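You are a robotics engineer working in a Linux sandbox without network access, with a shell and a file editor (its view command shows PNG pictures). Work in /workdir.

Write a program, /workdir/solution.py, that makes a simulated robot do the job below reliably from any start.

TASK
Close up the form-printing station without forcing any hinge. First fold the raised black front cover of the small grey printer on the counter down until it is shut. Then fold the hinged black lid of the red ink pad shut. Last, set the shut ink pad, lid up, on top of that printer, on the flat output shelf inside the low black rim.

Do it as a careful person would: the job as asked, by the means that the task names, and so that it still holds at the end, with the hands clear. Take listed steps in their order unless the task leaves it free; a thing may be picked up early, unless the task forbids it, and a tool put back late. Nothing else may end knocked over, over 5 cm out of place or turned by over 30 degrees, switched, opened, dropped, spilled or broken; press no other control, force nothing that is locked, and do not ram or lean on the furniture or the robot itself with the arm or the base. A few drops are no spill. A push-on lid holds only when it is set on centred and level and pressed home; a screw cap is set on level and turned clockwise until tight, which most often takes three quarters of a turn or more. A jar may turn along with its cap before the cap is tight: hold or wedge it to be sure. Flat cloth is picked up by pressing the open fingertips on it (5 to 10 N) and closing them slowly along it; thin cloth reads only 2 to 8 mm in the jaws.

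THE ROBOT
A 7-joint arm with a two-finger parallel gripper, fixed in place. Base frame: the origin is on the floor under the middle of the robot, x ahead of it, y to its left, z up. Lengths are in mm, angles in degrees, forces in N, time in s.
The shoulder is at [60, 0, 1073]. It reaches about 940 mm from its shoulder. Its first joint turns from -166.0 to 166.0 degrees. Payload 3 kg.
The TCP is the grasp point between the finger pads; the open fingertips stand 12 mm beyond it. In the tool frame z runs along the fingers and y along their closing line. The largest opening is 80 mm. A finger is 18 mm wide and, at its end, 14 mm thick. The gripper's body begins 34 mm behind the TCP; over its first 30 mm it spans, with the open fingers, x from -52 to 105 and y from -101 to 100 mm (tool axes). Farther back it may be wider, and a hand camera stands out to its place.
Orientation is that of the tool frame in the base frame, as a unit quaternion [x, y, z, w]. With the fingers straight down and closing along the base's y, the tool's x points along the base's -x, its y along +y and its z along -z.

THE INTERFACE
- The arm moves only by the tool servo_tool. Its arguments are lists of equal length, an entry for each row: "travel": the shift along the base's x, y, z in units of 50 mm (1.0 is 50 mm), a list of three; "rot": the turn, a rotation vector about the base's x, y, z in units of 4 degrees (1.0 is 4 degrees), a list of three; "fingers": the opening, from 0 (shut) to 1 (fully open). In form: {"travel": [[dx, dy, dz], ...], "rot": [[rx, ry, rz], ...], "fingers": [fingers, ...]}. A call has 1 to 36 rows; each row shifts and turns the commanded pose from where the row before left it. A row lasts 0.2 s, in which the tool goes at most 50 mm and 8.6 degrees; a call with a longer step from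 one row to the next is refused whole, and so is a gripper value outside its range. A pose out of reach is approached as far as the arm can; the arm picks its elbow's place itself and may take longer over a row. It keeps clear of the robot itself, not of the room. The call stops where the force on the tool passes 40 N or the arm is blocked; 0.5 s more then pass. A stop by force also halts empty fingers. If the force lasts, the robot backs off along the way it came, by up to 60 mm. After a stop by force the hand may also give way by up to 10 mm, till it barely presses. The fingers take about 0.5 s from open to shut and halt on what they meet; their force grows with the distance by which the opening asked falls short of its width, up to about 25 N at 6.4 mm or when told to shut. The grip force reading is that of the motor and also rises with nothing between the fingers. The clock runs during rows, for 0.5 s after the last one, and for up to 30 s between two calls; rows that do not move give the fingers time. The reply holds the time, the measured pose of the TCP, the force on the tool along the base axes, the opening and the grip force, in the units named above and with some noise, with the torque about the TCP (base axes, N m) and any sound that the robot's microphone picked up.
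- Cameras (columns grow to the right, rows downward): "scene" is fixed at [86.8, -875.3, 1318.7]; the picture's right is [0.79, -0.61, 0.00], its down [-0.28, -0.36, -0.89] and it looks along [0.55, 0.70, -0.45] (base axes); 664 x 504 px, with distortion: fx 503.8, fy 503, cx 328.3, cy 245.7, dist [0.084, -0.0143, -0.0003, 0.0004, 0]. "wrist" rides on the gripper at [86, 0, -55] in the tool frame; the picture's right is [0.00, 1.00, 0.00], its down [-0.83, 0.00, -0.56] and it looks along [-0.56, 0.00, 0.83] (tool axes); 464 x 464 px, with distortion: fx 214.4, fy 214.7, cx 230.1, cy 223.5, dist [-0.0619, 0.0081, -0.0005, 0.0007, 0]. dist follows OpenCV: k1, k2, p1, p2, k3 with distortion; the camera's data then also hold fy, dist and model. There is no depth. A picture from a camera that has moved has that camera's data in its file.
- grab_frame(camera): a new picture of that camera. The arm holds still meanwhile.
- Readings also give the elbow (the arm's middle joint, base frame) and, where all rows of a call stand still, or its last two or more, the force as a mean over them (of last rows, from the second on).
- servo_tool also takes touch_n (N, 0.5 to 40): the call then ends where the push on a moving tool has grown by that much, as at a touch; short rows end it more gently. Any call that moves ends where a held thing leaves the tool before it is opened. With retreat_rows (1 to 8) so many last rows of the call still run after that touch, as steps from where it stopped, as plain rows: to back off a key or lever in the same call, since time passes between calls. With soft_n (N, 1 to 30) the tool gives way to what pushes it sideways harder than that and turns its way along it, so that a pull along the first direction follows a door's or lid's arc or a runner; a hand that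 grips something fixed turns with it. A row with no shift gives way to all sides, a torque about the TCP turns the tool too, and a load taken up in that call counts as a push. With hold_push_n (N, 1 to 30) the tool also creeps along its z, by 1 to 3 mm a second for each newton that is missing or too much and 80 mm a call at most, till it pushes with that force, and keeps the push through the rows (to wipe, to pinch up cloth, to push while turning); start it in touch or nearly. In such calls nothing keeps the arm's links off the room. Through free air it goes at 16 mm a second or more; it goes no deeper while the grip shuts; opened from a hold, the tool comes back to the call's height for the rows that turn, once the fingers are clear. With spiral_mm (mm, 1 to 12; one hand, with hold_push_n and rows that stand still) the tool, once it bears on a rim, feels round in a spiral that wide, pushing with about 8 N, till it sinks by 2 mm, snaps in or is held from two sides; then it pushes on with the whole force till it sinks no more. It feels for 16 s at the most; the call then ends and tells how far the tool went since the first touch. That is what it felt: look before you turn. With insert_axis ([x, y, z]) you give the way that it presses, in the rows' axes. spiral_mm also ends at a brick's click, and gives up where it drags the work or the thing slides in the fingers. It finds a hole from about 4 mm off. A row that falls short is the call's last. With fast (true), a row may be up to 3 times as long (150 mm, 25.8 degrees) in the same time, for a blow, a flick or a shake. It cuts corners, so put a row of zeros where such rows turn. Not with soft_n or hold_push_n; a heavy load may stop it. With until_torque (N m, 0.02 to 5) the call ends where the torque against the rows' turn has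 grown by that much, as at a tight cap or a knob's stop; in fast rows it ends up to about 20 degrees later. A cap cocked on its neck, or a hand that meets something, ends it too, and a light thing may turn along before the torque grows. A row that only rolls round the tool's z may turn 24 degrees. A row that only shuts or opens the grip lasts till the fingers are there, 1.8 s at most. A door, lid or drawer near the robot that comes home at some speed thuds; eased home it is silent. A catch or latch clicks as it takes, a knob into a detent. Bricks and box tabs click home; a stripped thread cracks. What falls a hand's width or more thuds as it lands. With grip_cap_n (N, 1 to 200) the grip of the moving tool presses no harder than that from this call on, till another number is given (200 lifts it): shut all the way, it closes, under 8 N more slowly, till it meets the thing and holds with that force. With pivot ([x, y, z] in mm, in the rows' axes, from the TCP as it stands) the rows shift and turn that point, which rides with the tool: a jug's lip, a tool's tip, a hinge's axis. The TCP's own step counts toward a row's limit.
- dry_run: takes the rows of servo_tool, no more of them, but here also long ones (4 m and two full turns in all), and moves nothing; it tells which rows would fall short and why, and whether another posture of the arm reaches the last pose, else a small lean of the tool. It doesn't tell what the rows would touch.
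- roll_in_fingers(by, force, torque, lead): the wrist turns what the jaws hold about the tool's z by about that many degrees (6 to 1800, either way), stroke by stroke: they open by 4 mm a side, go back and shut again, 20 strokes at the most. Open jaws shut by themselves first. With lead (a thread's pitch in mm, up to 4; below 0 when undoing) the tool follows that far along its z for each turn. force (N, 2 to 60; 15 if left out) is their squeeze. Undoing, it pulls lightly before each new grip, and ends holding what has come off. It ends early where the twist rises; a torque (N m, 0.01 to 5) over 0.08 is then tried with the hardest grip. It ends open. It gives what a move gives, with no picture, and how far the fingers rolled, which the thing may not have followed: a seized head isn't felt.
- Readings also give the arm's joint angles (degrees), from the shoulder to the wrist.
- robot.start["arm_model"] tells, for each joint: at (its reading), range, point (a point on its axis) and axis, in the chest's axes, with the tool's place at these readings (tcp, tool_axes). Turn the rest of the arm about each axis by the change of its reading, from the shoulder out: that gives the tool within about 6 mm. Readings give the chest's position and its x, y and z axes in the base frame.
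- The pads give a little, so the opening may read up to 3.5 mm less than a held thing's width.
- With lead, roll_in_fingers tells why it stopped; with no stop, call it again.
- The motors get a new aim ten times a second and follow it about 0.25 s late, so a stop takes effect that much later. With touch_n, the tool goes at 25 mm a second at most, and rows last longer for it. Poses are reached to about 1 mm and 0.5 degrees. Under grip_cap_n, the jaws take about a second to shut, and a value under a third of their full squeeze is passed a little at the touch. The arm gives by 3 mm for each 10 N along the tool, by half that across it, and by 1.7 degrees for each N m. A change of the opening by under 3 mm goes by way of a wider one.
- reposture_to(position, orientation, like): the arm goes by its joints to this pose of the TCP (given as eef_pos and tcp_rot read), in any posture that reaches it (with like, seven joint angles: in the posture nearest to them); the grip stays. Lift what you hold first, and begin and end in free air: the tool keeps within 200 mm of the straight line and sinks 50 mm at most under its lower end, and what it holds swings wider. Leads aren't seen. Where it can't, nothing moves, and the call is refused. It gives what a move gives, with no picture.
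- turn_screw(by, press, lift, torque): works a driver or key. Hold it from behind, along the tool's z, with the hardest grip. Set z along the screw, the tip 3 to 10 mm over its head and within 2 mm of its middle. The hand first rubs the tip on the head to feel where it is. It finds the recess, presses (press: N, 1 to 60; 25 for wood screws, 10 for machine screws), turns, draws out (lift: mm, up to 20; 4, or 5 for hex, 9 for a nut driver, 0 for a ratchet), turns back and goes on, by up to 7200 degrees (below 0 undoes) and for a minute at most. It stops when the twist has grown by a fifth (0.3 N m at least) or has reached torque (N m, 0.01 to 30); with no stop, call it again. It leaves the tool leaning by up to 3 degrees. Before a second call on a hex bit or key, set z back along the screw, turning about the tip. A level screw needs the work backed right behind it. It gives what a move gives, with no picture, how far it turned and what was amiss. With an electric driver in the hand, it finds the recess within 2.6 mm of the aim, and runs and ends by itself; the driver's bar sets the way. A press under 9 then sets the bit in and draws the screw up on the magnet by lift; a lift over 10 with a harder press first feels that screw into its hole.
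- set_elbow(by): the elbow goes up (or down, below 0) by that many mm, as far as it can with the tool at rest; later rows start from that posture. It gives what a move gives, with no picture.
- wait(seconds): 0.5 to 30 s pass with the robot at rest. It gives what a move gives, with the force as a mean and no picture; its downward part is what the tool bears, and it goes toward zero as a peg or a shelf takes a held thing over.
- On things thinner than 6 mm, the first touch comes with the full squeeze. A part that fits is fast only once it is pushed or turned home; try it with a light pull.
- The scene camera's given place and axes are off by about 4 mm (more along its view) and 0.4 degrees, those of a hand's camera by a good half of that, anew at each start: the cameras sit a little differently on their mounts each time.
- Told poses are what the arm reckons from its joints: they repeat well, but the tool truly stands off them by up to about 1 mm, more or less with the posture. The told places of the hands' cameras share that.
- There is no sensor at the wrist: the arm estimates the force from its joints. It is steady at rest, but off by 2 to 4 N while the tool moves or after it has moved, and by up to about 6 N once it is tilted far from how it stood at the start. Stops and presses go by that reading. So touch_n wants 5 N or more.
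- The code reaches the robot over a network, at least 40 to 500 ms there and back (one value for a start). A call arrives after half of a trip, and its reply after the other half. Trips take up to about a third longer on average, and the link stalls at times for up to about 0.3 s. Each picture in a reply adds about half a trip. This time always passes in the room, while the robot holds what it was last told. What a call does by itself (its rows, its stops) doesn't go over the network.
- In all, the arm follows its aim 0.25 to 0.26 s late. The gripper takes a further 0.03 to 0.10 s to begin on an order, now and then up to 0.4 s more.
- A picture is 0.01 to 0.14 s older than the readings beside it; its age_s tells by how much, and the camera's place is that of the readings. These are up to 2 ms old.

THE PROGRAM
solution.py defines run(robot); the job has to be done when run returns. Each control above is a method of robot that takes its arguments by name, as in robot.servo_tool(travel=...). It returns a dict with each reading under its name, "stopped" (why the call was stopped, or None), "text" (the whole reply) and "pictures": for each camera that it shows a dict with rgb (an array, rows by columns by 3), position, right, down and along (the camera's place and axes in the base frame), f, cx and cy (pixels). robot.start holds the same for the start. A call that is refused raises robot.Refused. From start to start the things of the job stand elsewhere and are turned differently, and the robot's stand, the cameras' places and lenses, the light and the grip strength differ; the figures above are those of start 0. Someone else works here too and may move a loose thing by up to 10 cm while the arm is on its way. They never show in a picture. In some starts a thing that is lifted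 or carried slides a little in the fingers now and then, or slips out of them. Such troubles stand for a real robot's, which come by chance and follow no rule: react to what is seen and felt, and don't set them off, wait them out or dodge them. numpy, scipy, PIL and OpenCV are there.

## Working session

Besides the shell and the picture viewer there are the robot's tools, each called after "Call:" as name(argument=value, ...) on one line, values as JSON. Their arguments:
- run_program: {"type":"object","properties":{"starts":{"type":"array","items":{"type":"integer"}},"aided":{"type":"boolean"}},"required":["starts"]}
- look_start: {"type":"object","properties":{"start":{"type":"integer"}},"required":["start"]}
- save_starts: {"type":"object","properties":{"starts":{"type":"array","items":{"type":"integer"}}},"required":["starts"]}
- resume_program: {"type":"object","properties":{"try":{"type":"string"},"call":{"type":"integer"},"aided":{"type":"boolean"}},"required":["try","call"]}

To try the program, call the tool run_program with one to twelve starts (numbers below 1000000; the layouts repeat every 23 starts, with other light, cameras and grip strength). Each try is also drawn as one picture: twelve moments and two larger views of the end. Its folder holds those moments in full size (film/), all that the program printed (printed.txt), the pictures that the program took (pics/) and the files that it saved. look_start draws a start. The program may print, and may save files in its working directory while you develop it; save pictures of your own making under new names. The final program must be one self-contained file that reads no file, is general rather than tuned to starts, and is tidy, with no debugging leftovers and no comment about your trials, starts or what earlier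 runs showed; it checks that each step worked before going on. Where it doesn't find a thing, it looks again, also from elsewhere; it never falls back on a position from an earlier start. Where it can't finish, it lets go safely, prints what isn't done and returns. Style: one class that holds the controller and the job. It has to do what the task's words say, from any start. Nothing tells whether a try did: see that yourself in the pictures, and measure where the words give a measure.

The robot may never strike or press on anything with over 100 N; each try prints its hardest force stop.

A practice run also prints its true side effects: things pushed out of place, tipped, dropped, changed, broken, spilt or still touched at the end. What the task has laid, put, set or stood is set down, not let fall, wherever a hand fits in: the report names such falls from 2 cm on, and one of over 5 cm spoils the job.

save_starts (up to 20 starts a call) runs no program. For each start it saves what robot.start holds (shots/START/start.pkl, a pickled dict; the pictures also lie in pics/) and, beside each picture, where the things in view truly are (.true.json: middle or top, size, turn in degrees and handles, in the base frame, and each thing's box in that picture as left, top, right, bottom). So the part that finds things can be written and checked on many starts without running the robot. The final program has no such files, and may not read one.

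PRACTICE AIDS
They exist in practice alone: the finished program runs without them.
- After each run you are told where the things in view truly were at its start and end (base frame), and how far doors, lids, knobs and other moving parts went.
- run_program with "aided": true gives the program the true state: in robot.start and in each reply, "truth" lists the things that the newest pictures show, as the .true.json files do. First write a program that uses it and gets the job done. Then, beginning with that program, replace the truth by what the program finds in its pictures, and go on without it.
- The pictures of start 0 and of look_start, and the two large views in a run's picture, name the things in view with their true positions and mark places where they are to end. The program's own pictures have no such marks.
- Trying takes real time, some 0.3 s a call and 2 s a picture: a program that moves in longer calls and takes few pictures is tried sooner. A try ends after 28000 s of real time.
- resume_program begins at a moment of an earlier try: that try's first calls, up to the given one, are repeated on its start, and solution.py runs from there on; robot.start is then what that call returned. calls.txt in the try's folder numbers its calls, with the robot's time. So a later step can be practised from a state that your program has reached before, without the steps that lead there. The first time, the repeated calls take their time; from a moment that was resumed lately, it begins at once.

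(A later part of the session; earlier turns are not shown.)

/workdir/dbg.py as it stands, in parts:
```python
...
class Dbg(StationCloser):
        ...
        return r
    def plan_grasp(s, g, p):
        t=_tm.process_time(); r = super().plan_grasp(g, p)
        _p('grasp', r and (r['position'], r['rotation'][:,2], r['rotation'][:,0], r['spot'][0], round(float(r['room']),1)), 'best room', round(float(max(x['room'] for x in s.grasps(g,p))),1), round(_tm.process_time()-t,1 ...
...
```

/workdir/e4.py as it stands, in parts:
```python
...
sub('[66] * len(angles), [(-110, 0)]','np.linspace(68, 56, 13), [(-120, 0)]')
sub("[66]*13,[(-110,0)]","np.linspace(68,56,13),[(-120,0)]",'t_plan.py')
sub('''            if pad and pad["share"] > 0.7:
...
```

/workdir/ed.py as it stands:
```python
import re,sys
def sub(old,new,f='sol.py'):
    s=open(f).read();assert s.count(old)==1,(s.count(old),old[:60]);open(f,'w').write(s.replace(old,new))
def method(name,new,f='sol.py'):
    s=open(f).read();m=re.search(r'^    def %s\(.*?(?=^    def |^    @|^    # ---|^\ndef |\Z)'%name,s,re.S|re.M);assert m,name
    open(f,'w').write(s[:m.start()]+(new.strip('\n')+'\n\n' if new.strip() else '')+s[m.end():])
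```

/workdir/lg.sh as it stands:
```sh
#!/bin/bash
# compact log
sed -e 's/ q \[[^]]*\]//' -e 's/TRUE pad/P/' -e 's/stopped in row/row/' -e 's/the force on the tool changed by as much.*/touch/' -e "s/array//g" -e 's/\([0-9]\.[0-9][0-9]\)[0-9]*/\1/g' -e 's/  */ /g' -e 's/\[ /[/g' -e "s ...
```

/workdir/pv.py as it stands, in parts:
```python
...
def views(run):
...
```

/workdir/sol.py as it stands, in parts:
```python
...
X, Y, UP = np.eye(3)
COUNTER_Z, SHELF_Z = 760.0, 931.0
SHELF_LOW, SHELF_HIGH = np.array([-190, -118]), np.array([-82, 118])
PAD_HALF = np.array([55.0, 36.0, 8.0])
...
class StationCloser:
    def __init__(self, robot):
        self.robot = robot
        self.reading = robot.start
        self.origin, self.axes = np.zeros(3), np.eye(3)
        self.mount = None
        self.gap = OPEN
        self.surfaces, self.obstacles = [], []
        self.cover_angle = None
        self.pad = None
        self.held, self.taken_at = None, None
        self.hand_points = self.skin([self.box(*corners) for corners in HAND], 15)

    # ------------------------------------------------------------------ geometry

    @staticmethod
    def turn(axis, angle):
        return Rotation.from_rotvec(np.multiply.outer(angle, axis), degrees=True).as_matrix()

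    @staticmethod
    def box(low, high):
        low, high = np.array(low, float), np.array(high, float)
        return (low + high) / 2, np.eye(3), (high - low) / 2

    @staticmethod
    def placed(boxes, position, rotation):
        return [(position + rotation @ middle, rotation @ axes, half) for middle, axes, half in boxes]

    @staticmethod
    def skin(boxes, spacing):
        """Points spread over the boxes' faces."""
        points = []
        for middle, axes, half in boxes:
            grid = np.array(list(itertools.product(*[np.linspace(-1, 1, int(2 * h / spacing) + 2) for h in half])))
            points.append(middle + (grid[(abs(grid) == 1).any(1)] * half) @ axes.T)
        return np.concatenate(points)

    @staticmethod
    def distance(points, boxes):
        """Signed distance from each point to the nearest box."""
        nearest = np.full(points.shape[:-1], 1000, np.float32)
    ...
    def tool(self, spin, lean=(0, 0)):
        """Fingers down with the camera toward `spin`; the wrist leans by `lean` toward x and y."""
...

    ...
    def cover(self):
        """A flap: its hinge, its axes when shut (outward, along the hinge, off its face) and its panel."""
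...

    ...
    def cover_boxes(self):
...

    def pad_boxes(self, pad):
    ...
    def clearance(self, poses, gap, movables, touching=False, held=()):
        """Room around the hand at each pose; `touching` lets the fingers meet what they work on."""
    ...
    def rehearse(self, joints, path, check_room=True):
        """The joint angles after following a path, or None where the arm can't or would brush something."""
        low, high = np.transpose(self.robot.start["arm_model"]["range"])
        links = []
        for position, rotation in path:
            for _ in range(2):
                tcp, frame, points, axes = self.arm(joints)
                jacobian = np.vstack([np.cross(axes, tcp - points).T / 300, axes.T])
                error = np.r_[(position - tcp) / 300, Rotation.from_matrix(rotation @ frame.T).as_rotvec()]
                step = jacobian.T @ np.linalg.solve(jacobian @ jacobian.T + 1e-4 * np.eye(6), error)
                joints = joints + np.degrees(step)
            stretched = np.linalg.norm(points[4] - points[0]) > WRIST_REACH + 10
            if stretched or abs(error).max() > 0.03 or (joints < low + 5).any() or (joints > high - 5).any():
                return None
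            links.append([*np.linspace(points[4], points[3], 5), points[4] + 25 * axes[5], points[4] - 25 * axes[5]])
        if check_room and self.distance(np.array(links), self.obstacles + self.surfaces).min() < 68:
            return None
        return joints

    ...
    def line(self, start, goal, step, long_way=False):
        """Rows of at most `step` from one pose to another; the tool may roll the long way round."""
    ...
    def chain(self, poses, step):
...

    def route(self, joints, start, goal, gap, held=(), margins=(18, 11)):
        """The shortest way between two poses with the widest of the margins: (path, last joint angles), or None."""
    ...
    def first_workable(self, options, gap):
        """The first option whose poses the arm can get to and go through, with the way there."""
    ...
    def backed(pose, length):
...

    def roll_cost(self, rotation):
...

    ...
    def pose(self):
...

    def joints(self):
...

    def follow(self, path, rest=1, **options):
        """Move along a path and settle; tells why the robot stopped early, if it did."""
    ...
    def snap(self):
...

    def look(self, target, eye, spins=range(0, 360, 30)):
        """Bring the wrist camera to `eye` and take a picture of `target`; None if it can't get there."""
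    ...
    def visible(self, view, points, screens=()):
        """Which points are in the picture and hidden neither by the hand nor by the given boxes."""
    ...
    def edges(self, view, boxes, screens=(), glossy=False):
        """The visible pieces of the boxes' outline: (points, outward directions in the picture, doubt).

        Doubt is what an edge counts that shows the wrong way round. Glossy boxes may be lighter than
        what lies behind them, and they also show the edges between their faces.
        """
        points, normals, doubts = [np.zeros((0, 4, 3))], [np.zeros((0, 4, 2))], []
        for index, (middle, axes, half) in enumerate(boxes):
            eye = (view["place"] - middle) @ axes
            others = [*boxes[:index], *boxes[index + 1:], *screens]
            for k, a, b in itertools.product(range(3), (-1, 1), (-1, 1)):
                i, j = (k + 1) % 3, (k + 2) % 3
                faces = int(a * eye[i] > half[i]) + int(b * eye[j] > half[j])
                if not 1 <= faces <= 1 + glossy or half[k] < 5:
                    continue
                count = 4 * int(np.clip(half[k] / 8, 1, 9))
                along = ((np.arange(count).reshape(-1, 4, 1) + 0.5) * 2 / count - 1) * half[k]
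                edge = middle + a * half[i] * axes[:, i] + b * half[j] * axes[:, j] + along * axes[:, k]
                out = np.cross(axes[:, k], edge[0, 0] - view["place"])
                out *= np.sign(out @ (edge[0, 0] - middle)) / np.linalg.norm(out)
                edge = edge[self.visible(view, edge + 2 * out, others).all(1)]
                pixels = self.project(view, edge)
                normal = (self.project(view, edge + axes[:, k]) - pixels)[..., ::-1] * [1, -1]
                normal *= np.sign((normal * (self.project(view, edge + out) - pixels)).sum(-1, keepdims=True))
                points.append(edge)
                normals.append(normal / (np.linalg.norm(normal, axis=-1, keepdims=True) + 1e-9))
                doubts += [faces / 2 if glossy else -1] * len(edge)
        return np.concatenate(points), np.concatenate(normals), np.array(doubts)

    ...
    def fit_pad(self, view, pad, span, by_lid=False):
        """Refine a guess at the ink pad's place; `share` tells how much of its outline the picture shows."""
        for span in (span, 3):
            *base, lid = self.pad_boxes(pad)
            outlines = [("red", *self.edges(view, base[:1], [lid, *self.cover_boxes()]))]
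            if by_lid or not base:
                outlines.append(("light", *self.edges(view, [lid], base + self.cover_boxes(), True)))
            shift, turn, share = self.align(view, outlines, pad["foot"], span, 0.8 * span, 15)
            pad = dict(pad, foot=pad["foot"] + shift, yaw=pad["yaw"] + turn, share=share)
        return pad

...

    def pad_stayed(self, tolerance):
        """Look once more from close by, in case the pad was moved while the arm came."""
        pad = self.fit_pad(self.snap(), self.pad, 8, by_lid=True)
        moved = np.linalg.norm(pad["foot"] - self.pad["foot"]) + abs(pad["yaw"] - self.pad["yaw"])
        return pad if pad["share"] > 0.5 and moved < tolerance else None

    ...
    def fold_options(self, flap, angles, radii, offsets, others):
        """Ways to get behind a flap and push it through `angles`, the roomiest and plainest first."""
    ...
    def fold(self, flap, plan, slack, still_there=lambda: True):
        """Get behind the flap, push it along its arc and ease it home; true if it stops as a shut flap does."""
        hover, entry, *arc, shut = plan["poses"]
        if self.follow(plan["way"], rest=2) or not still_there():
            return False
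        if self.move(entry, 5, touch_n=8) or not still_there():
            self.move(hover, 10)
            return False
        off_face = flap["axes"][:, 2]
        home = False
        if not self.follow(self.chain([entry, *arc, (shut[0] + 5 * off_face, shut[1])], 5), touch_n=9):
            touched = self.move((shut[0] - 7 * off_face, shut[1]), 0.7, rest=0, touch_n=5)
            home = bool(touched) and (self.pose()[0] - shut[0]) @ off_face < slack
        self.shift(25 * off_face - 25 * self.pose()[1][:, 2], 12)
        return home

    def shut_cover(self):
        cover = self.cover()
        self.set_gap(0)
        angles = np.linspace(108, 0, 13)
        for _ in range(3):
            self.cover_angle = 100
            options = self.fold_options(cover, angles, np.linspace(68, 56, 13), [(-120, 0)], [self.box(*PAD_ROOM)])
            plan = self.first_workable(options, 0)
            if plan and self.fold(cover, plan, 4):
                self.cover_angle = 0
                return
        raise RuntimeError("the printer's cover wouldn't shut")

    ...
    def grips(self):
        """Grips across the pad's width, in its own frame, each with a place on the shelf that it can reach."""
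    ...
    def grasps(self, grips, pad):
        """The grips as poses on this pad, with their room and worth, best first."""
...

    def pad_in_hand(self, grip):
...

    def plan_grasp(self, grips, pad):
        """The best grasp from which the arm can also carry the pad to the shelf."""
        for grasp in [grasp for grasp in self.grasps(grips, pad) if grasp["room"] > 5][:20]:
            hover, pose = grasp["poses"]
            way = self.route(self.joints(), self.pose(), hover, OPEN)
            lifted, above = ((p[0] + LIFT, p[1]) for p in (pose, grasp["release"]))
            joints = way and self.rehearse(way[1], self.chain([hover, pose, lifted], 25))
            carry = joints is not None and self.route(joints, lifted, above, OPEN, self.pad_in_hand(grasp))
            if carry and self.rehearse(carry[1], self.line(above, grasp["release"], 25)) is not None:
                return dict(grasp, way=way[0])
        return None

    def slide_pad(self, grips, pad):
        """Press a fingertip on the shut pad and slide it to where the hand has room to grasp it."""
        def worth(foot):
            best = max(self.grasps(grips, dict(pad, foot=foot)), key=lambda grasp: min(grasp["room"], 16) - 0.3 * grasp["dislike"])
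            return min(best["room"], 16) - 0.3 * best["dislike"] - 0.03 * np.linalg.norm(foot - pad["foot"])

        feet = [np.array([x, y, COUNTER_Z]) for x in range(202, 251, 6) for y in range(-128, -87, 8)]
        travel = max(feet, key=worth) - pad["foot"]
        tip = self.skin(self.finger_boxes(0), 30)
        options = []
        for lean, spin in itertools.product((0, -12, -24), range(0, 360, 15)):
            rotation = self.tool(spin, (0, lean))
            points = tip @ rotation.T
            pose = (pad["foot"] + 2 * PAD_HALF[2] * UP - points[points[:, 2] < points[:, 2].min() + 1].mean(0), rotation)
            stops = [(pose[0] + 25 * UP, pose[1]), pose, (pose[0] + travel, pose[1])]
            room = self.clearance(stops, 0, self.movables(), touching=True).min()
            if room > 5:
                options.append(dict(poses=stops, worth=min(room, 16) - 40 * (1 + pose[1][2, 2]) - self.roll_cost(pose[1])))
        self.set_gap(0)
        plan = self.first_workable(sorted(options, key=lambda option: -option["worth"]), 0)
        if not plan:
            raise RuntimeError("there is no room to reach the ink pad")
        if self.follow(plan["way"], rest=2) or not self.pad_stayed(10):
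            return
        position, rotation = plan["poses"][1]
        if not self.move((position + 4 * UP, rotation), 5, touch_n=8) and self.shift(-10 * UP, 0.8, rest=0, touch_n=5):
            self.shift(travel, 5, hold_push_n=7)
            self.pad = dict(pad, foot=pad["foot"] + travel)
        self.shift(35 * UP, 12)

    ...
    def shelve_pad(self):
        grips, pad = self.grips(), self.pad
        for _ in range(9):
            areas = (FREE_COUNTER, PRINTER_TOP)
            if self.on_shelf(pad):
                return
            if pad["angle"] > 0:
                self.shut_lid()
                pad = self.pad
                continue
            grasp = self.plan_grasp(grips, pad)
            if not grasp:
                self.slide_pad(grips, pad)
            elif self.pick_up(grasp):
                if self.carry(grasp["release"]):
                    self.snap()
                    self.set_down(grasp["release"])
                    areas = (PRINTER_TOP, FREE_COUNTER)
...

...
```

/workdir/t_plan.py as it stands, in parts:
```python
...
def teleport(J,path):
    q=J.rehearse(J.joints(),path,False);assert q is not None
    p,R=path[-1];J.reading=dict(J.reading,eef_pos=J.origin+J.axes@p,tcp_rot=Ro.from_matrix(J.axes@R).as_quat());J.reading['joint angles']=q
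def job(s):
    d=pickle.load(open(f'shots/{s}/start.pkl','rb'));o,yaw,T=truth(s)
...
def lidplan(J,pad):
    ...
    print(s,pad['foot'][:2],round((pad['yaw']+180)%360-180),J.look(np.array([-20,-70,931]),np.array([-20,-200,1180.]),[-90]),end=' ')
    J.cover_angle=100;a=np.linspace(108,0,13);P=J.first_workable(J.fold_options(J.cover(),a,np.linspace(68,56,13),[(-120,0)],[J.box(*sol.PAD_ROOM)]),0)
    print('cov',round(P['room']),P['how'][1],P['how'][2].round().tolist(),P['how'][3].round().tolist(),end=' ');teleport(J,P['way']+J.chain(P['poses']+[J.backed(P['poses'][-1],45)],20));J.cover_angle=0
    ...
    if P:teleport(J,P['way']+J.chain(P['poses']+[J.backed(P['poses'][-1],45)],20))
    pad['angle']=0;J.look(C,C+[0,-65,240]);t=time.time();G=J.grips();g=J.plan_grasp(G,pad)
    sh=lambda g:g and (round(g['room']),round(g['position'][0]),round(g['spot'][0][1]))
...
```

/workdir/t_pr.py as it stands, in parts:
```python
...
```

View /workdir/v/a.png

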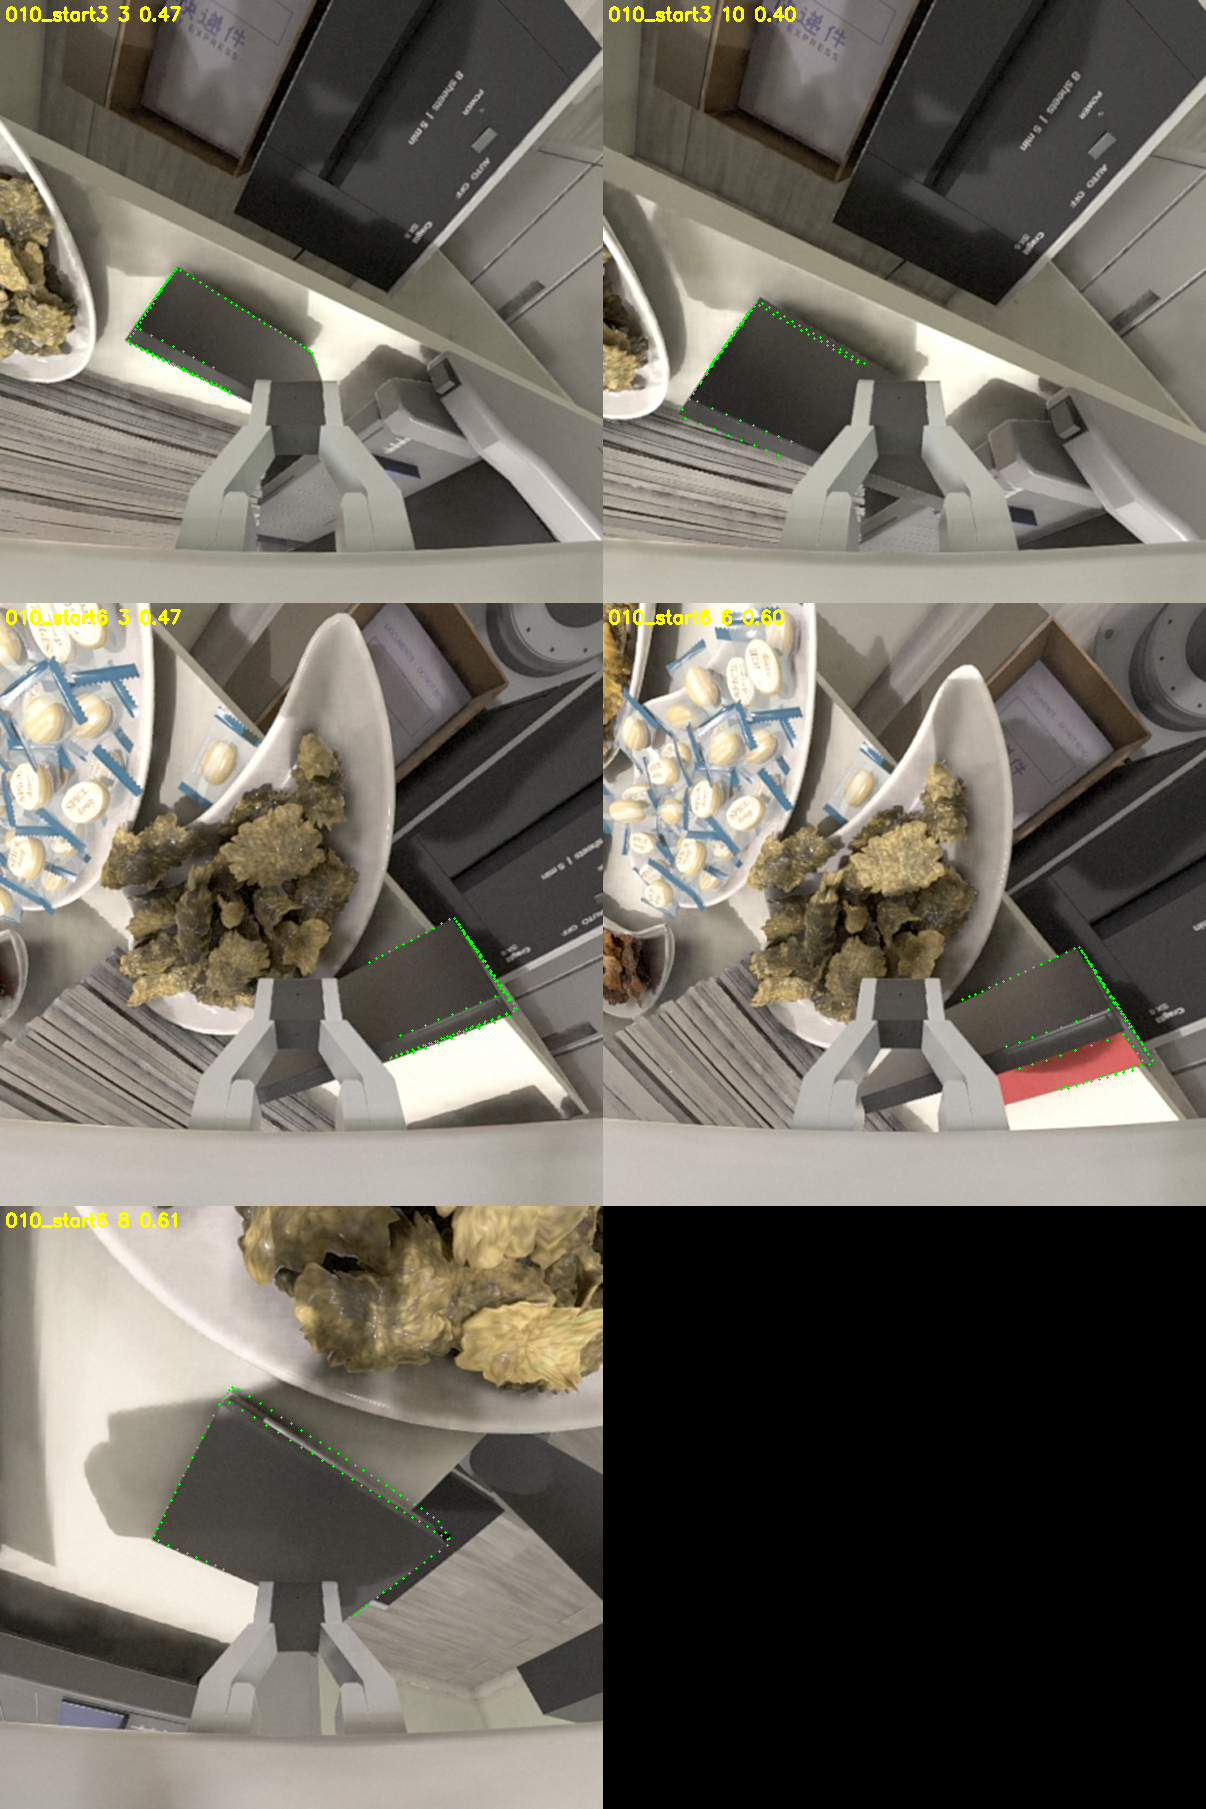

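```bash
cd /workdir && export OMP_NUM_THREADS=1 OPENBLAS_NUM_THREADS=1 && cat > e5.py <<'E'
from ed import *
sub('''            others = [*boxes[:index], *boxes[index + 1:], *screens]
''','''            others = [*boxes[:index], *boxes[index + 1:]]
''')
sub('''                edge = edge[self.visible(view, edge + 2 * out, others).all(1)]
''','''                beside = edge + 2 * out
                behind = 2 * beside - view["place"]
                edge = edge[(self.visible(view, beside, screens) & self.visible(view, behind, others)).all(1)]
''')
sub('''        """The visible pieces of the boxes' outline:''','''        """The visible pieces of the boxes' joint outline:''')
sub('''self.edges(view, [lid], base + self.cover_boxes(), True)''','''self.edges(view, [*base[1:], lid], self.cover_boxes(), True)''')
E
python e5.py; cat > t16.py <<'E'
from pv import *
rng=np.random.default_rng(0);good=[];bad=[]
for run in sys.argv[1:]:
  for k,J,view,tp,v in views(run):
    if v['tag']!='stay':continue
    p=v['pad'];f=J.fit_pad(view,p,8,True);mv=lambda f,p:np.linalg.norm(f['foot']-p['foot'])+abs(f['yaw']-p['yaw'])
    good.append((round(f['share'],2),round(mv(f,p),1),run[4:],k,p['angle']>0))
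    for i in range(6):
        a=rng.uniform(0,6.3);d=rng.uniform(15,80);q=dict(p,foot=p['foot']+d*np.array([np.cos(a),np.sin(a),0]),yaw=p['yaw']+rng.uniform(-10,10)*(i%2))
        f=J.fit_pad(view,q,8,True);bad.append((round(f['share'],2),round(mv(f,q),1),round(d),p['angle']>0))
print(len(good),sorted(good)[:10]);print(sorted(good,key=lambda g:-g[1])[:6])
b=[x for x in bad if x[1]<8];print(len(bad),len(b),sorted(b)[::-1][:16])
E
python t16.py 009_start{0,2,12} 010_start{15,12,1,3,5,6}
```

```text
31 [(0.56, 4.8, 'start3', 10, True), (0.59, 1.5, 'start15', 6, False), (0.61, 3.2, 'start6', 8, False), (0.65, 1.5, 'start15', 4, True), (0.66, 0.9, 'start3', 3, True), (0.71, 2.9, 'start2', 3, True), (0.73, 2.4, 'start0', 2, True), (0.74, 2.3, 'start6', 6, True), (0.8, 0.7, 'start6', 10, False), (0.8, 2.1, 'start12', 3, True)]
[(0.56, 4.8, 'start3', 10, True), (0.61, 3.2, 'start6', 8, False), (0.91, 2.9, 'start2', 2, True), (0.71, 2.9, 'start2', 3, True), (0.88, 2.9, 'start6', 2, True), (0.83, 2.5, 'start6', 3, True)]
186 18 [(0.47, 6.8, 66, True), (0.47, 3.9, 40, True), (0.46, 7.3, 20, True), (0.44, 2.0, 21, True), (0.35, 5.7, 68, False), (0.3, 4.5, 21, True), (0.28, 2.2, 27, True), (0.27, 6.5, 62, True), (0.27, 3.0, 39, True), (0.21, 4.4, 28, True), (0.16, 6.9, 32, False), (0.16, 6.5, 74, False), (0.13, 7.0, 46, True), (0.12, 4.9, 47, False), (0.11, 4.5, 62, False), (0.0, 0.0, 70, True)]
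```

```bash
cd /workdir && export OMP_NUM_THREADS=1 OPENBLAS_NUM_THREADS=1 && cat > e6.py <<'E'
from ed import *
method('pad_stayed','''
    @staticmethod
    def apart(pad, other):
        return np.linalg.norm(pad["foot"] - other["foot"]) + abs((pad["yaw"] - other["yaw"] + 90) % 180 - 90)

    def pad_stayed(self, tolerance):
        """Look once more from close by, in case the pad was moved while the arm came.

        The look is held to less where it has raised a false alarm about the same place before.
        """
        pad = self.fit_pad(self.snap(), self.pad, 8, by_lid=True)
        alarms = sum(self.apart(self.pad, doubted) < 4 and abs(self.pad["angle"] - doubted["angle"]) < 6
                     for doubted in self.doubted)
        if pad["share"] > 0.5 - 0.17 * alarms and self.apart(pad, self.pad) < tolerance + 4 * alarms:
            return self.pad if alarms else pad
        self.doubted.append(self.pad)
        return None
''')
sub('''        self.pad = None
        self.held,''','''        self.pad, self.doubted = None, []
        self.held,''')
sub('np.linspace(68, 56, 13), [(-120, 0)]','np.linspace(68, 58, 13), [(-110, 0)]')
sub("np.linspace(68,56,13),[(-120,0)]","np.linspace(68,58,13),[(-110,0)]",'t_plan.py')
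E
python e6.py; python t_plan.py 0; cat > exp.py <<'E'
_mv=Dbg.move
def mv(s,goal,step,**k):
    if step!=0.7: return _mv(s,goal,step,**k)
    for p in s.line(s.pose(),goal,0.7):
        r=s.follow([p],**k)
        if r or np.linalg.norm(s.reading['contact_force'])>7: return 'x'
_fo=Dbg.follow
def fo(s,path,rest=1,**k):
    if k.get('touch_n')==9:
        for i in range(0,len(path),3):
            r=_fo(s,path[i:i+3],0,**k)
            if r:return r
        return None
    return _fo(s,path,rest,**k)
Dbg.move=mv;Dbg.follow=fo
Dbg.shelve_pad=lambda s:None
E
cat sol.py dbg.py exp.py > solution.py
```

```text
0 [216.4 -79.2] -46 True cov 14 15 [0.0, 0.0] [25.0, -25.0] lid (11, (30, 255), [-0.0, -35.0], [8.0, -8.0], 12) grasp (9, 20, 0) 
```

Call:
run_program(starts=[12], aided=true)

```text
start 12: the program ran to its end; ended at 96 s after 59 calls; force stops 0; side effects: none; picture: runs/011_start12/film.png
truly, at the start (base frame, mm): printer cover middle [752.0, 270.0, 937.0], turned to 80.0 degrees (shut 0.0, open 135.0); ink pad lid middle [708.0, 104.0, 802.0], turned to 105.1 degrees (shut 0.0, open 178.0); ink pad middle [656.0, 103.0, 766.0], turned -89.0 degrees; printer output shelf top [750.0, 460.0, 931.0], turned -90.0 degrees
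truly, at the end (base frame, mm): printer cover middle [752.0, 298.0, 871.0], turned to -0.0 degrees (shut 0.0, open 135.0); ink pad lid middle [640.0, 101.0, 774.0], turned to -0.0 degrees (shut 0.0, open 178.0); ink pad middle [640.0, 101.0, 766.0], turned -84.0 degrees; printer power switch middle [586.0, 235.0, 789.0], turned to -12.0 degrees (shut -12.0, open 12.0); paper guide middle [674.0, 242.0, 813.0], slid to 0.0 (shut 0.0, open 34.0); fish skin crisp middle [656.0, -5.0, 797.0], turned -155.0 degrees; fish skin crisp middle [625.0, -20.0, 798.0], turned -153.0 degrees; fish skin crisp middle [643.0, -19.0, 790.0], turned -162.0 degrees; fish skin crisp middle [677.0, -16.0, 792.0], turned -149.0 degrees; fish skin crisp middle [605.0, -31.0, 781.0], turned -141.0 degrees; fish skin crisp middle [656.0, -35.0, 802.0], turned -172.0 degrees; fish skin crisp middle [674.0, -11.0, 779.0], turned -179.0 degrees; fish skin crisp middle [628.0, -41.0, 789.0], turned -172.0 degrees; fish skin crisp middle [607.0, -39.0, 774.0], turned -169.0 degrees; fish skin crisp middle [648.0, -32.0, 774.0], turned -166.0 degrees; fish skin crisp middle [653.0, -43.0, 790.0], turned -164.0 degrees
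truly, parts that move: printer cover turns from 0 (shut) to 135 (open) degrees: 80 at the start, -0 to 80 on the way, -0 at the end; ink pad lid turns from 0 (shut) to 178 (open) degrees: 105.1 at the start, -0 to 105.1 on the way, -0 at the end; paper guide slides from 0 (shut) to 34 (open) mm: 0 at the start, 0 to 0 on the way, 0 at the end; printer power switch turns from -12 (shut) to 12 (open) degrees: -12 at the start, -12 to -12 on the way, -12 at the end; print key slides from 0 (shut) to 2 (open) mm: -0 at the start, -0 to -0 on the way, -0 at the end
Done: the cover and the ink pad are shut, and the pad lies on the output shelf.
```

```bash
cd /workdir && ./lg.sh 011_start12 190 | tail -n +8 | sed 's/{touch_n: .}//; s/gap 0.0//; s/tilt 0//'
```

```text
plan {room: 14, how: (-110, 15, ([0., 0.]), ([24.7, -24.7]), 14)} 0.9 s
 t26.4 n17 at [35.1 -109.8 1035.5] F [-3. 1.7 -0.4]  P [221. -93.3 766. ] yaw 1  lid 105.1 cov 80.0 
 t28.5 n7  at [34.4 -109.6 1005.3] F [-0.1 0.9 2.4]  P [221. -93.3 766. ] yaw 1  lid 105.1 cov 80.0 
 t29.7 n3  at [46. -109.6 994.9] F [-0.2 0.4 1.5]  P [221. -93.3 766. ] yaw 1  lid 105.1 cov 80.0 
 t30.9 n3  at [54.4 -110.8 987.6] F [-2.9 2.9 -0.4]  P [221. -93.3 766. ] yaw 1  lid 105.1 cov 80.0 
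 t32.1 n3  at [63.6 -110.4 976.9] F [-0.7 0.5 2.2]  P [221. -93.3 766. ] yaw 1  lid 105.1 cov 80.0 
 t33.2 n3  at [70.9 -111.1 965.2] F [-0.6 -0.2 0.8]  P [221. -93.3 766. ] yaw 1  lid 105.1 cov 80.0 
 t34.4 n3  at [75. -111.8 953. ] F [-0.7 -0. 2. ]  P [221. -93.3 766. ] yaw 1  lid 105.1 cov 71.1 
 t35.6 n3  at [76.3 -111.4 941.3] F [-2.3 0.2 2.9]  P [221. -93.3 766. ] yaw 1  lid 105.1 cov 61.5 
 t36.8 n3  at [77.4 -112. 926.8] F [-2. -0.3 2.6]  P [221. -93.3 766. ] yaw 1  lid 105.1 cov 53.0 
 t37.9 n3  at [75.8 -112.4 917.2] F [-1.1 -0.5 2.3]  P [221. -93.3 766. ] yaw 1  lid 105.1 cov 45.0 
 t39.1 n3  at [73.3 -113.2 906. ] F [-0.1 0.3 1.1]  P [221. -93.3 766. ] yaw 1  lid 105.1 cov 35.7 
 t40.3 n3  at [68.9 -113.1 896.5] F [-0.8 -0. 2.4]  P [221. -93.3 766. ] yaw 1  lid 105.1 cov 26.7 
 t41.5 n3  at [62.6 -113.2 887.7] F [-1.5 0.8 2.5]  P [221. -93.3 766. ] yaw 1  lid 105.1 cov 17.2 
 t42.7 n3  at [54.8 -113.9 879.5] F [-1.5 0.9 1.9]  P [221. -93.3 766. ] yaw 1  lid 105.1 cov 8.0 
 t43.7 n2  at [50.8 -113.8 875.7] F [-0.5 1.7 1.8]  P [221. -93.3 766. ] yaw 1  lid 105.1 cov 2.7 
 t44.5 n1  at [50.5 -113.9 874.6] F [-0.9 1. 2. ]  P [221. -93.3 766. ] yaw 1  lid 105.1 cov 2.7 
 t45.2 n1  at [49.6 -113.3 874.6] F [-0.3 1.4 2.4]  P [221. -93.3 766. ] yaw 1  lid 105.1 cov 2.2 
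 t46.0 n1  at [48.2 -114.2 875.5] F [-0.9 -0.5 1.1]  P [221. -93.3 766. ] yaw 1  lid 105.1 cov 1.4 
 t46.8 n1  at [48.8 -113.2 874.1] F [0.1 -2.2 2.1]  P [221. -93.3 766. ] yaw 1  lid 105.1 cov 1.3 
 t47.5 n1  at [48.4 -114.4 874. ] F [-1.6 -0.2 2.6]  P [221. -93.3 766. ] yaw 1  lid 105.1 cov 1.2 
 t48.3 n1  at [47.2 -113.4 874.1] F [0.2 0.2 1.5]  P [221. -93.3 766. ] yaw 1  lid 105.1 cov -0.0 
 t49.1 n1  at [46.9 -114.3 873.2] F [-1.6 0.3 3.5]  P [221. -93.3 766. ] yaw 1  lid 105.1 cov -0.0 
 t49.9 n1  at [46.7 -114. 873. ] F [1.8 -0.5 1.8]  P [221. -93.3 766. ] yaw 1  lid 105.1 cov -0.0 
 t50.7 n1  at [46.5 -114.3 873. ] F [3.2 -1.7 2.9]  P [221. -93.3 766. ] yaw 1  lid 105.1 cov -0.0 
 t51.7 n1  at [46.7 -114.4 873.2] F [2.4 -1.6 2.6]  P [221. -93.3 766. ] yaw 1  lid 105.1 cov -0.0 STOP row 1: touch
 t53.2 n4 at [77.5 -124.2 904.9] F [-2.2 -1.7 2.4]  P [221. -93.3 766. ] yaw 1  lid 105.1 cov -0.0 
fold True shut pose [46.4 -114.1 872.9]
 t55.8 n8 at [166.4 -161.1 917. ] F [1.1 1.1 2.6]  P [221. -93.3 766. ] yaw 1  lid 105.1 cov -0.0 
spot_pad {foot: ([222.8, -91.4, 760. ]), yaw: 0.88, angle: 104.0, share: 1.0} P [221. -93.3 766. ] yaw 1  lid 105.1 cov -0.0
plan {room: 6, how: (-30, 270, ([-0., -35.]), ([12., 0.]), 6)} 1.6 s
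 t65.2 n25 at [191.2 -17.9 867.4] F [-1.5 0.3 2.8]  P [221. -93.3 766. ] yaw 1  lid 105.1 cov -0.0 
stayed True {foot: ([222. , -93.2, 760. ]), yaw: 1.01, angle: 104.0, share: 0.95} P [221. -93.3 766. ] yaw 1  lid 105.1 cov -0.0
 t67.4 n6  at [191.3 -18.4 838.1] F [-1.3 0.2 1.9]  P [221. -93.3 766. ] yaw 1  lid 105.1 cov -0.0 
stayed True {foot: ([222.1, -92.8, 760. ]), yaw: 1.27, angle: 104.0, share: 0.9} P [221. -93.3 766. ] yaw 1  lid 105.1 cov -0.0
 t68.8 n3  at [192.8 -26.6 840.1] F [-1.8 2.5 2.6]  P [222. -96.3 766. ] yaw 1  lid 104.0 cov -0.0 
 t70.0 n3  at [191.2 -37.7 843.9] F [-0.7 -0.3 2.4]  P [222. -102.3 766. ] yaw 3  lid 101.8 cov -0.0 
 t71.1 n3  at [192.8 -47.1 846. ] F [-1.7 0.8 2.2]  P [222. -106.3 766. ] yaw 4  lid 97.8 cov -0.0 
 t72.3 n3  at [193.1 -60.9 843.7] F [-0.5 0.8 1.3]  P [222. -108.3 766. ] yaw 5  lid 86.5 cov -0.0 
 t73.5 n3  at [193.1 -73.5 839.3] F [-2.9 -0.6 2.7]  P [222. -108.3 766. ] yaw 5  lid 75.5 cov -0.0 
 t74.6 n3  at [194. -84.6 832.8] F [-1.3 -0.4 1. ]  P [222. -108.3 766. ] yaw 5  lid 63.1 cov -0.0 
 t75.8 n3  at [194.6 -92.9 823.2] F [-1. 0.5 1.9]  P [222. -108.3 766. ] yaw 5  lid 48.2 cov -0.0 
 t77.1 n3  at [193.7 -102.3 813.9] F [-1.8 -0.8 1.3]  P [222. -109.3 766. ] yaw 6  lid 31.6 cov -0.0 
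 t78.3 n3  at [194.8 -108.6 800.3] F [-1.8 1.3 0.8]  P [222. -109.3 766. ] yaw 6  lid 11.8 cov -0.0 
 t79.3 n2  at [195.9 -109.1 795.4] F [-0.8 1. 2.8]  P [222. -109.3 766. ] yaw 6  lid 6.2 cov -0.0 
 t80.1 n1  at [195.9 -109.1 794.4] F [0.9 0.7 2.6]  P [222. -109.3 766. ] yaw 6  lid 5.2 cov -0.0 
 t80.9 n1  at [195.8 -109.1 794.3] F [0.8 0.2 1.6]  P [222. -109.3 766. ] yaw 6  lid 5.2 cov -0.0 
 t81.7 n1  at [196. -109.2 793.2] F [0.4 1. 2.2]  P [222. -109.3 766. ] yaw 6  lid 3.8 cov -0.0 
 t82.5 n1  at [194.3 -109.3 792.2] F [-2.5 0.8 1.7]  P [222. -109.3 766. ] yaw 6  lid 2.5 cov -0.0 
 t83.3 n1  at [196.5 -109.3 792.9] F [-0.2 0.5 1.3]  P [222. -109.3 766. ] yaw 6  lid 2.4 cov -0.0 
 t84.1 n1  at [196. -109.4 790.7] F [-0.3 -0.6 1.6]  P [222. -109.3 766. ] yaw 6  lid 0.5 cov -0.0 HEARD thud 
 t84.8 n1  at [195.3 -109.1 790.9] F [-2. -1. 1.6]  P [222. -109.3 766. ] yaw 6  lid 0.5 cov -0.0 
 t85.6 n1  at [195.1 -109. 790.1] F [-1.7 -0.4 2.7]  P [222. -109.3 766. ] yaw 6  lid -0.0 cov -0.0 
 t86.4 n1  at [196. -109.3 789.9] F [-1.4 -1.1 5.1]  P [223. -109.3 766. ] yaw 6  lid -0.0 cov -0.0 
 t87.2 n1  at [196. -109.2 789.6] F [-0.3 -2.4 7. ]  P [223. -109.3 766. ] yaw 6  lid -0.0 cov -0.0 
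 t88.9 n5 at [200.3 -110. 836.4] F [-1.7 -0.8 1.6]  P [223. -109.3 766. ] yaw 6  lid -0.0 cov -0.0 
fold True shut pose [195.2 -109.6 790.5]
 t93.7 n19 at [166.5 -159.9 915.4] F [-2.4 0.3 1.6]  P [223. -109.3 766. ] yaw 6  lid -0.0 cov -0.0 
spot_pad {foot: ([223.8, -108.4, 760. ]), yaw: 6.36, angle: 0, share: 0.86} P [223. -109.3 766. ] yaw 6  lid -0.0 cov -0.0
elbow [-35.2 19. 55.3 131.7 -69.6 39.8 -44.7] [-26.2 15.5 45.6 132.2 -65.7 36.2 -46.5] time: 95.5
eef_pos: [589.4, 157.5, 915.4]
tcp_rot: [0.83, -0.5, 0.24, 0.01]
contact_force: [2.0, 0.2, 2.6]
moment: [0.37, 0.46, 0.04]
finger_gap: 0.0
finger_force: 18.7
joint angles: [-26.2, 15.5, 
```

```bash
cd /workdir && export OMP_NUM_THREADS=1 OPENBLAS_NUM_THREADS=1 && sed -i 's/shut\[1\]), 0.7, rest=0/shut[1]), 0.4, rest=0/' sol.py && cat > mc.py <<'E'
from t_plan import *
seed=int(sys.argv[1]);N=int(sys.argv[2])
for i in range(seed,seed+N):
    rng=np.random.default_rng(i);s=int(rng.integers(23));J,_=job(s)
    while True:
        pad=dict(foot=np.array([rng.uniform(150,300),rng.uniform(-135,-30),760]),yaw=rng.uniform(-180,180),angle=105)
        P=J.skin(J.pad_boxes(pad),10);P=P[P[:,2]>761]
        if J.distance(P,J.obstacles+[J.box((0,-150,760),(121,175,820))]).min()>4:break
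    out=f"{i} s{s} {pad['foot'][:2].round()} {pad['yaw']:.0f} "
    try:
        J.look(np.array([-20,-70,931]),np.array([-20,-200,1180.]),[-90])
        J.cover_angle=100;a=np.linspace(108,0,13);P=J.first_workable(J.fold_options(J.cover(),a,np.linspace(68,58,13),[(-110,0)],[J.box(*sol.PAD_ROOM)]),0)
        teleport(J,P['way']+J.chain(P['poses']+[J.backed(P['poses'][-1],45)],20));J.cover_angle=0
        J.look(C,C+[0,-65,240]);J.pad=pad
        P=J.plan_lid(pad) if hasattr(J,'plan_lid') else lidplan(J,pad);out+=f"lid {P and round(P['room'])} "
        if P:teleport(J,P['way']+J.chain(P['poses']+[J.backed(P['poses'][-1],45)],20))
        pad['angle']=0;G=J.grips();J.pad_stayed=lambda t:True;mv=J.shift;J.shift=lambda o,st,**k:(mv(o,st),k.get('touch_n'))[1]
        for k in range(3):
            J.look(C,C+[0,-65,240]) or print('NOLOOK');g=J.plan_grasp(G,J.pad)
            if g:break
            J.slide_pad(G,J.pad);out+=f"slid {J.pad['foot'][:2].round()} "
        out+=f"grasp {g and round(g['room'])}"
        if g:
            teleport(J,g['way']+J.chain(g['poses']+[(g['poses'][1][0]+sol.LIFT,g['poses'][1][1])],20));J.pad=None
            w=J.route(J.joints(),J.pose(),(g['release'][0]+sol.LIFT,g['release'][1]),80,J.pad_in_hand(g))
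            c=np.array([p+R@J.pad_in_hand(g)[0][0] for p,R in w[0]]);out+=f" miny {c[:,1].min():.0f} maxz {c[:,2].max():.0f} n {len(c)}"
    except Exception as e: out+=f'ERR {e!r}'
    print(out,flush=True)
E
(python mc.py 0 45 > a.txt 2>&1 & python mc.py 45 45 > b.txt 2>&1; wait); cat a.txt b.txt > mc1.txt; grep -E "None|ERR|NOLOOK|slid.*slid" mc1.txt; grep -c slid mc1.txt; grep -o "miny.*" mc1.txt | awk '{print int($2/10)*10, int($4/50)*50}' | sort -n | uniq -c
```

```text
7 s21 [195. -43.] -178 lid 7 ERR RuntimeError('there is no room to reach the ink pad')
18 s20 [ 169. -133.] -111 lid 11 ERR AssertionError()
19 s13 [197. -60.] 101 lid 6 ERR RuntimeError('there is no room to reach the ink pad')
24 s8 [211. -75.] 2 lid None slid [ 220. -112.] grasp 16 miny -171 maxz 979 n 49
38 s5 [224. -89.] -6 lid None slid [ 220. -112.] grasp 17 miny -220 maxz 995 n 79
59 s18 [214. -61.] -141 lid 14 ERR RuntimeError('there is no room to reach the ink pad')
63 s10 [193. -92.] 176 lid 14 ERR AssertionError()
75 s15 [212. -49.] -172 lid 6 ERR RuntimeError('there is no room to reach the ink pad')
79 s2 [ 206. -124.] 44 lid 12 slid [ 250. -128.] slid [ 250. -128.] slid [ 250. -128.] grasp None
81 s1 [217. -82.] -12 lid None slid [ 214. -112.] grasp 19 miny -170 maxz 995 n 72
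85 s16 [221. -86.] -8 lid None slid [ 220. -112.] grasp 18 miny -220 maxz 995 n 80
50
      1 -240 950
      1 -220 1000
      8 -220 950
      2 -180 950
     26 -170 950
      1 -160 950
      5 -150 950
      6 -130 950
     29 -120 950
      1 -110 950
      1 -100 950
      2 -80 950
```

```bash
cd /workdir && export OMP_NUM_THREADS=1 OPENBLAS_NUM_THREADS=1 && cat > e7.py <<'E'
from ed import *
method('route','''
    @staticmethod
    def ways(start, goal):
        """Corner points from place to place: out toward the robot and up, across, and in again."""
        ways = set()
        for edge, height in itertools.product((np.inf, -70, -100, -130, -170, -220), (0, 900, 950, 1000, 1050, 1110)):
            out, back = ([(x, min(y, edge), z + share * max(height - z, 0)) for share in (0.15, 1)]
                         for x, y, z in (start, goal))
            halfway = tuple(np.mean([out[1], back[1]], 0))
            ways |= {(tuple(start), first, out[1], middle, back[1], last, tuple(goal))
                     for first, middle, last in itertools.product(out, (out[1], halfway), back)}
        return sorted(ways)

    def route(self, joints, start, goal, gap, held=(), margins=(18, 11)):
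        """A short, roomy way that keeps a held thing over the counter: (path, last joint angles), or None."""
        step = 20 if held else 30
        for long_way in (False, True):
            if self.rehearse(joints, self.line(start, goal, step, long_way), False) is not None:
                break
        else:
            return None
        boxes = self.cover_boxes() + ([] if held else self.pad_boxes(self.pad))
        ends = self.clearance([start, goal], gap, boxes, held=held)

        @functools.cache
        def leg(*corners):
            """The rows between two corners, each (place, which end's turn), and the margins that they keep."""
            first, last = ((np.array(place), (start, goal)[end][1]) for place, end in corners)
            rolls = corners[0][1] != corners[1][1]
            rows = self.line(first, last, step if rolls else 0.7 * step, long_way and rolls)
            away = np.linalg.norm(np.array([row[0] for row in rows])[:, None] - [start[0], goal[0]], axis=2)
            room = self.clearance(rows, gap, boxes, held=held) + 2
            kept = [m for m in margins if (room >= np.minimum((ends + away * m / 150).min(1), m)).all()]
            return rows + rows[-1:], kept

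        def cost(choice):
            margin, way = choice
            overhang = max(0, COUNTER_EDGE + 30 - min(place[1] for place in way)) if held else 0
            return np.linalg.norm(np.diff(way, axis=0), axis=1).sum() + len(set(way)) + 12 * overhang + 6e4 / margin ** 2

        for margin, way in sorted(itertools.product(margins, self.ways(start[0], goal[0])), key=cost):
            corners = list(zip(way, (0, 0, 0, 0, 1, 1, 1)))
            pairs = [pair for pair in zip(corners, corners[1:]) if pair[0] != pair[1]]
            if all(margin in leg(*pair)[1] for pair in pairs):
                path = [row for pair in pairs for row in leg(*pair)[0]]
                after = self.rehearse(joints, path)
                if after is not None:
                    return path, after
        return None
''')
sub('COUNTER_Z, SHELF_Z = 760.0, 931.0','COUNTER_Z, COUNTER_EDGE, SHELF_Z = 760.0, -168.0, 931.0')
sub('''        links = []
''','''        low, high = np.minimum(low + 5, joints - 2), np.maximum(high - 5, joints + 2)
        links = []
''')
sub('(joints < low + 5).any() or (joints > high - 5).any()','(joints < low).any() or (joints > high).any()')
sub('''        for lean, spin in itertools.product((0, -12, -24), range(0, 360, 15)):
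            rotation = self.tool(spin, (0, lean))
            points = tip @ rotation.T
            pose = (pad["foot"] + 2 * PAD_HALF[2] * UP - points[points[:, 2] < points[:, 2].min() + 1].mean(0), rotation)
''','''        for (lean, nearer), spin in itertools.product(((0, 0), (12, 0), (12, 15), (24, 15), (35, 20)), range(0, 360, 15)):
            rotation = self.tool(spin, (0, -lean))
            points = tip @ rotation.T
            lowest = points[points[:, 2] < points[:, 2].min() + 1].mean(0)
            pose = (pad["foot"] + [0, -nearer, 2 * PAD_HALF[2]] - lowest, rotation)
''')
sub('''worth=min(room, 16) - 40 * (1 + pose[1][2, 2]) - self.roll_cost(pose[1])))''','''worth=min(room, 16) - 0.15 * (lean + nearer) - self.roll_cost(rotation)))''')
E
python e7.py; cat > t17.py <<'E'
from t_plan import *
J,_=job(2);J.cover_angle=0;G=J.grips();print(len(G),sorted({(round(g['spot'][0][1]),round(g['position'][0]),round(np.degrees(np.arcsin(g['rotation'][0,2])))) for g in G}))
for yaw in range(0,180,15):
    r=[]
    for x in range(184,269,6):
      for y in (-136,-128,-120,-112,-104,-96):
        pad=dict(foot=np.array([x,y,760.]),yaw=yaw,angle=0)
        r.append((round(max(g['room'] for g in J.grasps(G,pad))),x,y))
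    print(yaw,sorted(r)[::-1][:3], max(q for q in r if q[2]>-130 and 200<q[1]<252))
E
python t17.py
```

```text
8 [(-48, -20, 25), (-48, -20, 30), (-48, 20, -30), (-48, 20, -25)]
0 [(35, 268, -136), (35, 262, -136), (35, 190, -136)] (28, 250, -128)
15 [(35, 268, -128), (35, 268, -136), (35, 262, -128)] (27, 250, -120)
30 [(29, 268, -104), (29, 268, -112), (29, 268, -120)] (13, 250, -96)
45 [(19, 268, -120), (19, 268, -128), (19, 268, -136)] (4, 250, -96)
60 [(11, 262, -136), (10, 262, -128), (10, 256, -128)] (4, 250, -96)
75 [(9, 244, -120), (9, 244, -128), (9, 244, -136)] (9, 244, -120)
90 [(7, 232, -104), (7, 232, -112), (7, 232, -120)] (7, 232, -104)
105 [(19, 196, -136), (15, 202, -136), (15, 196, -128)] (11, 202, -128)
120 [(23, 184, -136), (18, 190, -136), (18, 184, -128)] (7, 202, -96)
135 [(19, 184, -96), (19, 184, -104), (19, 184, -112)] (7, 202, -96)
150 [(30, 184, -112), (30, 184, -120), (30, 184, -128)] (14, 202, -96)
165 [(35, 196, -136), (35, 190, -128), (35, 190, -136)] (26, 202, -128)
```

```bash
cd /workdir && export OMP_NUM_THREADS=1 OPENBLAS_NUM_THREADS=1 && cat > e8.py <<'E'
from ed import *
sub('''            best = max(self.grasps(grips, dict(pad, foot=foot)), key=lambda grasp: min(grasp["room"], 16) - 0.3 * grasp["dislike"])
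            return min(best["room"], 16) - 0.3 * best["dislike"] - 0.03 * np.linalg.norm(foot - pad["foot"])

        feet = [np.array([x, y, COUNTER_Z]) for x in range(202, 251, 6) for y in range(-128, -87, 8)]
''','''            there = dict(pad, foot=foot)
            free = min(self.distance(self.skin(self.pad_boxes(there), 20), self.obstacles).min(), 16)
            best = max(min(grasp["room"], free) - 0.3 * grasp["dislike"] for grasp in self.grasps(grips, there))
            return best - 0.03 * np.linalg.norm(foot - pad["foot"])

        feet = [np.array([x, y, COUNTER_Z]) for x in range(184, 269, 6) for y in range(-130, -89, 10)]
''')
sub('def plan_grasp(self, grips, pad):','def plan_grasp(self, grips, pad, least_room):')
sub('if grasp["room"] > 5][:20]','if grasp["room"] > least_room][:20]')
sub('grips, pad = self.grips(), self.pad\n','grips, pad, least_room = self.grips(), self.pad, 6\n')
sub('''            grasp = self.plan_grasp(grips, pad)
            if not grasp:
                self.slide_pad(grips, pad)
''','''            grasp = self.plan_grasp(grips, pad, least_room)
            if not grasp:
                self.slide_pad(grips, pad)
                least_room = max(least_room - 2, 1)
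''')
sub('''    def plan_grasp(s, g, p):
        t=_tm.process_time(); r = super().plan_grasp(g, p)''','''    def plan_grasp(s, g, p, *a):
        t=_tm.process_time(); r = super().plan_grasp(g, p, *a)''','dbg.py')
sub('g=J.plan_grasp(G,J.pad)','g=J.plan_grasp(G,J.pad,6-2*k)','mc.py')
sub('J.plan_grasp(G,pad)','J.plan_grasp(G,pad,6)','t_plan.py');sub('J.plan_grasp(G,J.pad)','J.plan_grasp(G,J.pad,4)','t_plan.py')
sub('''    q=J.rehearse(J.joints(),path,False);assert q is not None
''','''    q=J.rehearse(J.joints(),path,False)
    while q is None: path=path[:-1];print('(short)',end='');q=J.rehearse(J.joints(),path,False)
''','t_plan.py')
E
python e8.py; (python mc.py 0 45 > a.txt 2>&1 & python mc.py 45 45 > b.txt 2>&1; wait); cat a.txt b.txt > mc1.txt; grep -E "None|ERR|NOLOOK|slid.*slid|short" mc1.txt; grep -c slid mc1.txt; grep -o "miny.*" mc1.txt | awk '{print int($2/10)*10, int($4/50)*50}' | sort -n | uniq -c;  grep -o "grasp [0-9]*" mc1.txt | awk '{print int($2/3)*3}' | sort -n | uniq -c | tr '\n' ';'
```

```text
(short)18 s20 [ 169. -133.] -111 lid 11 slid [ 238. -130.] grasp 9 miny -130 maxz 979 n 31
24 s8 [211. -75.] 2 lid None slid [ 208. -120.] grasp 21 miny -170 maxz 994 n 74
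38 s5 [224. -89.] -6 lid None slid [ 220. -120.] grasp 19 miny -170 maxz 995 n 73
81 s1 [217. -82.] -12 lid None slid [ 214. -110.] grasp 17 miny -170 maxz 995 n 72
85 s16 [221. -86.] -8 lid None slid [ 220. -120.] grasp 19 miny -170 maxz 995 n 74
59
      1 -240 950
      1 -180 950
     33 -170 950
      1 -160 950
      5 -150 950
      1 -140 950
     39 -130 950
      5 -120 950
      2 -110 950
      2 -90 950
      2 3;     16 6;     17 9;     20 12;     12 15;     10 18;      6 21;      5 24;      1 27;      1 39;
```

```bash
cd /workdir && export OMP_NUM_THREADS=1 OPENBLAS_NUM_THREADS=1 && sed -i 's/(np.inf, -70, -100, -130, -170, -220)/(np.inf, -70, -100, -130, -148, -175, -220)/' sol.py && (python mc.py 0 20 > a.txt 2>&1 & python mc.py 20 20 > b.txt 2>&1; wait); cat a.txt b.txt | grep -o "miny.*" | awk '{print int($2/10)*10}' | sort -n | uniq -c; cat sol.py dbg.py > solution.py
```

```text
      1 -240
      1 -180
      3 -170
      1 -160
     13 -140
     18 -130
      3 -120
```

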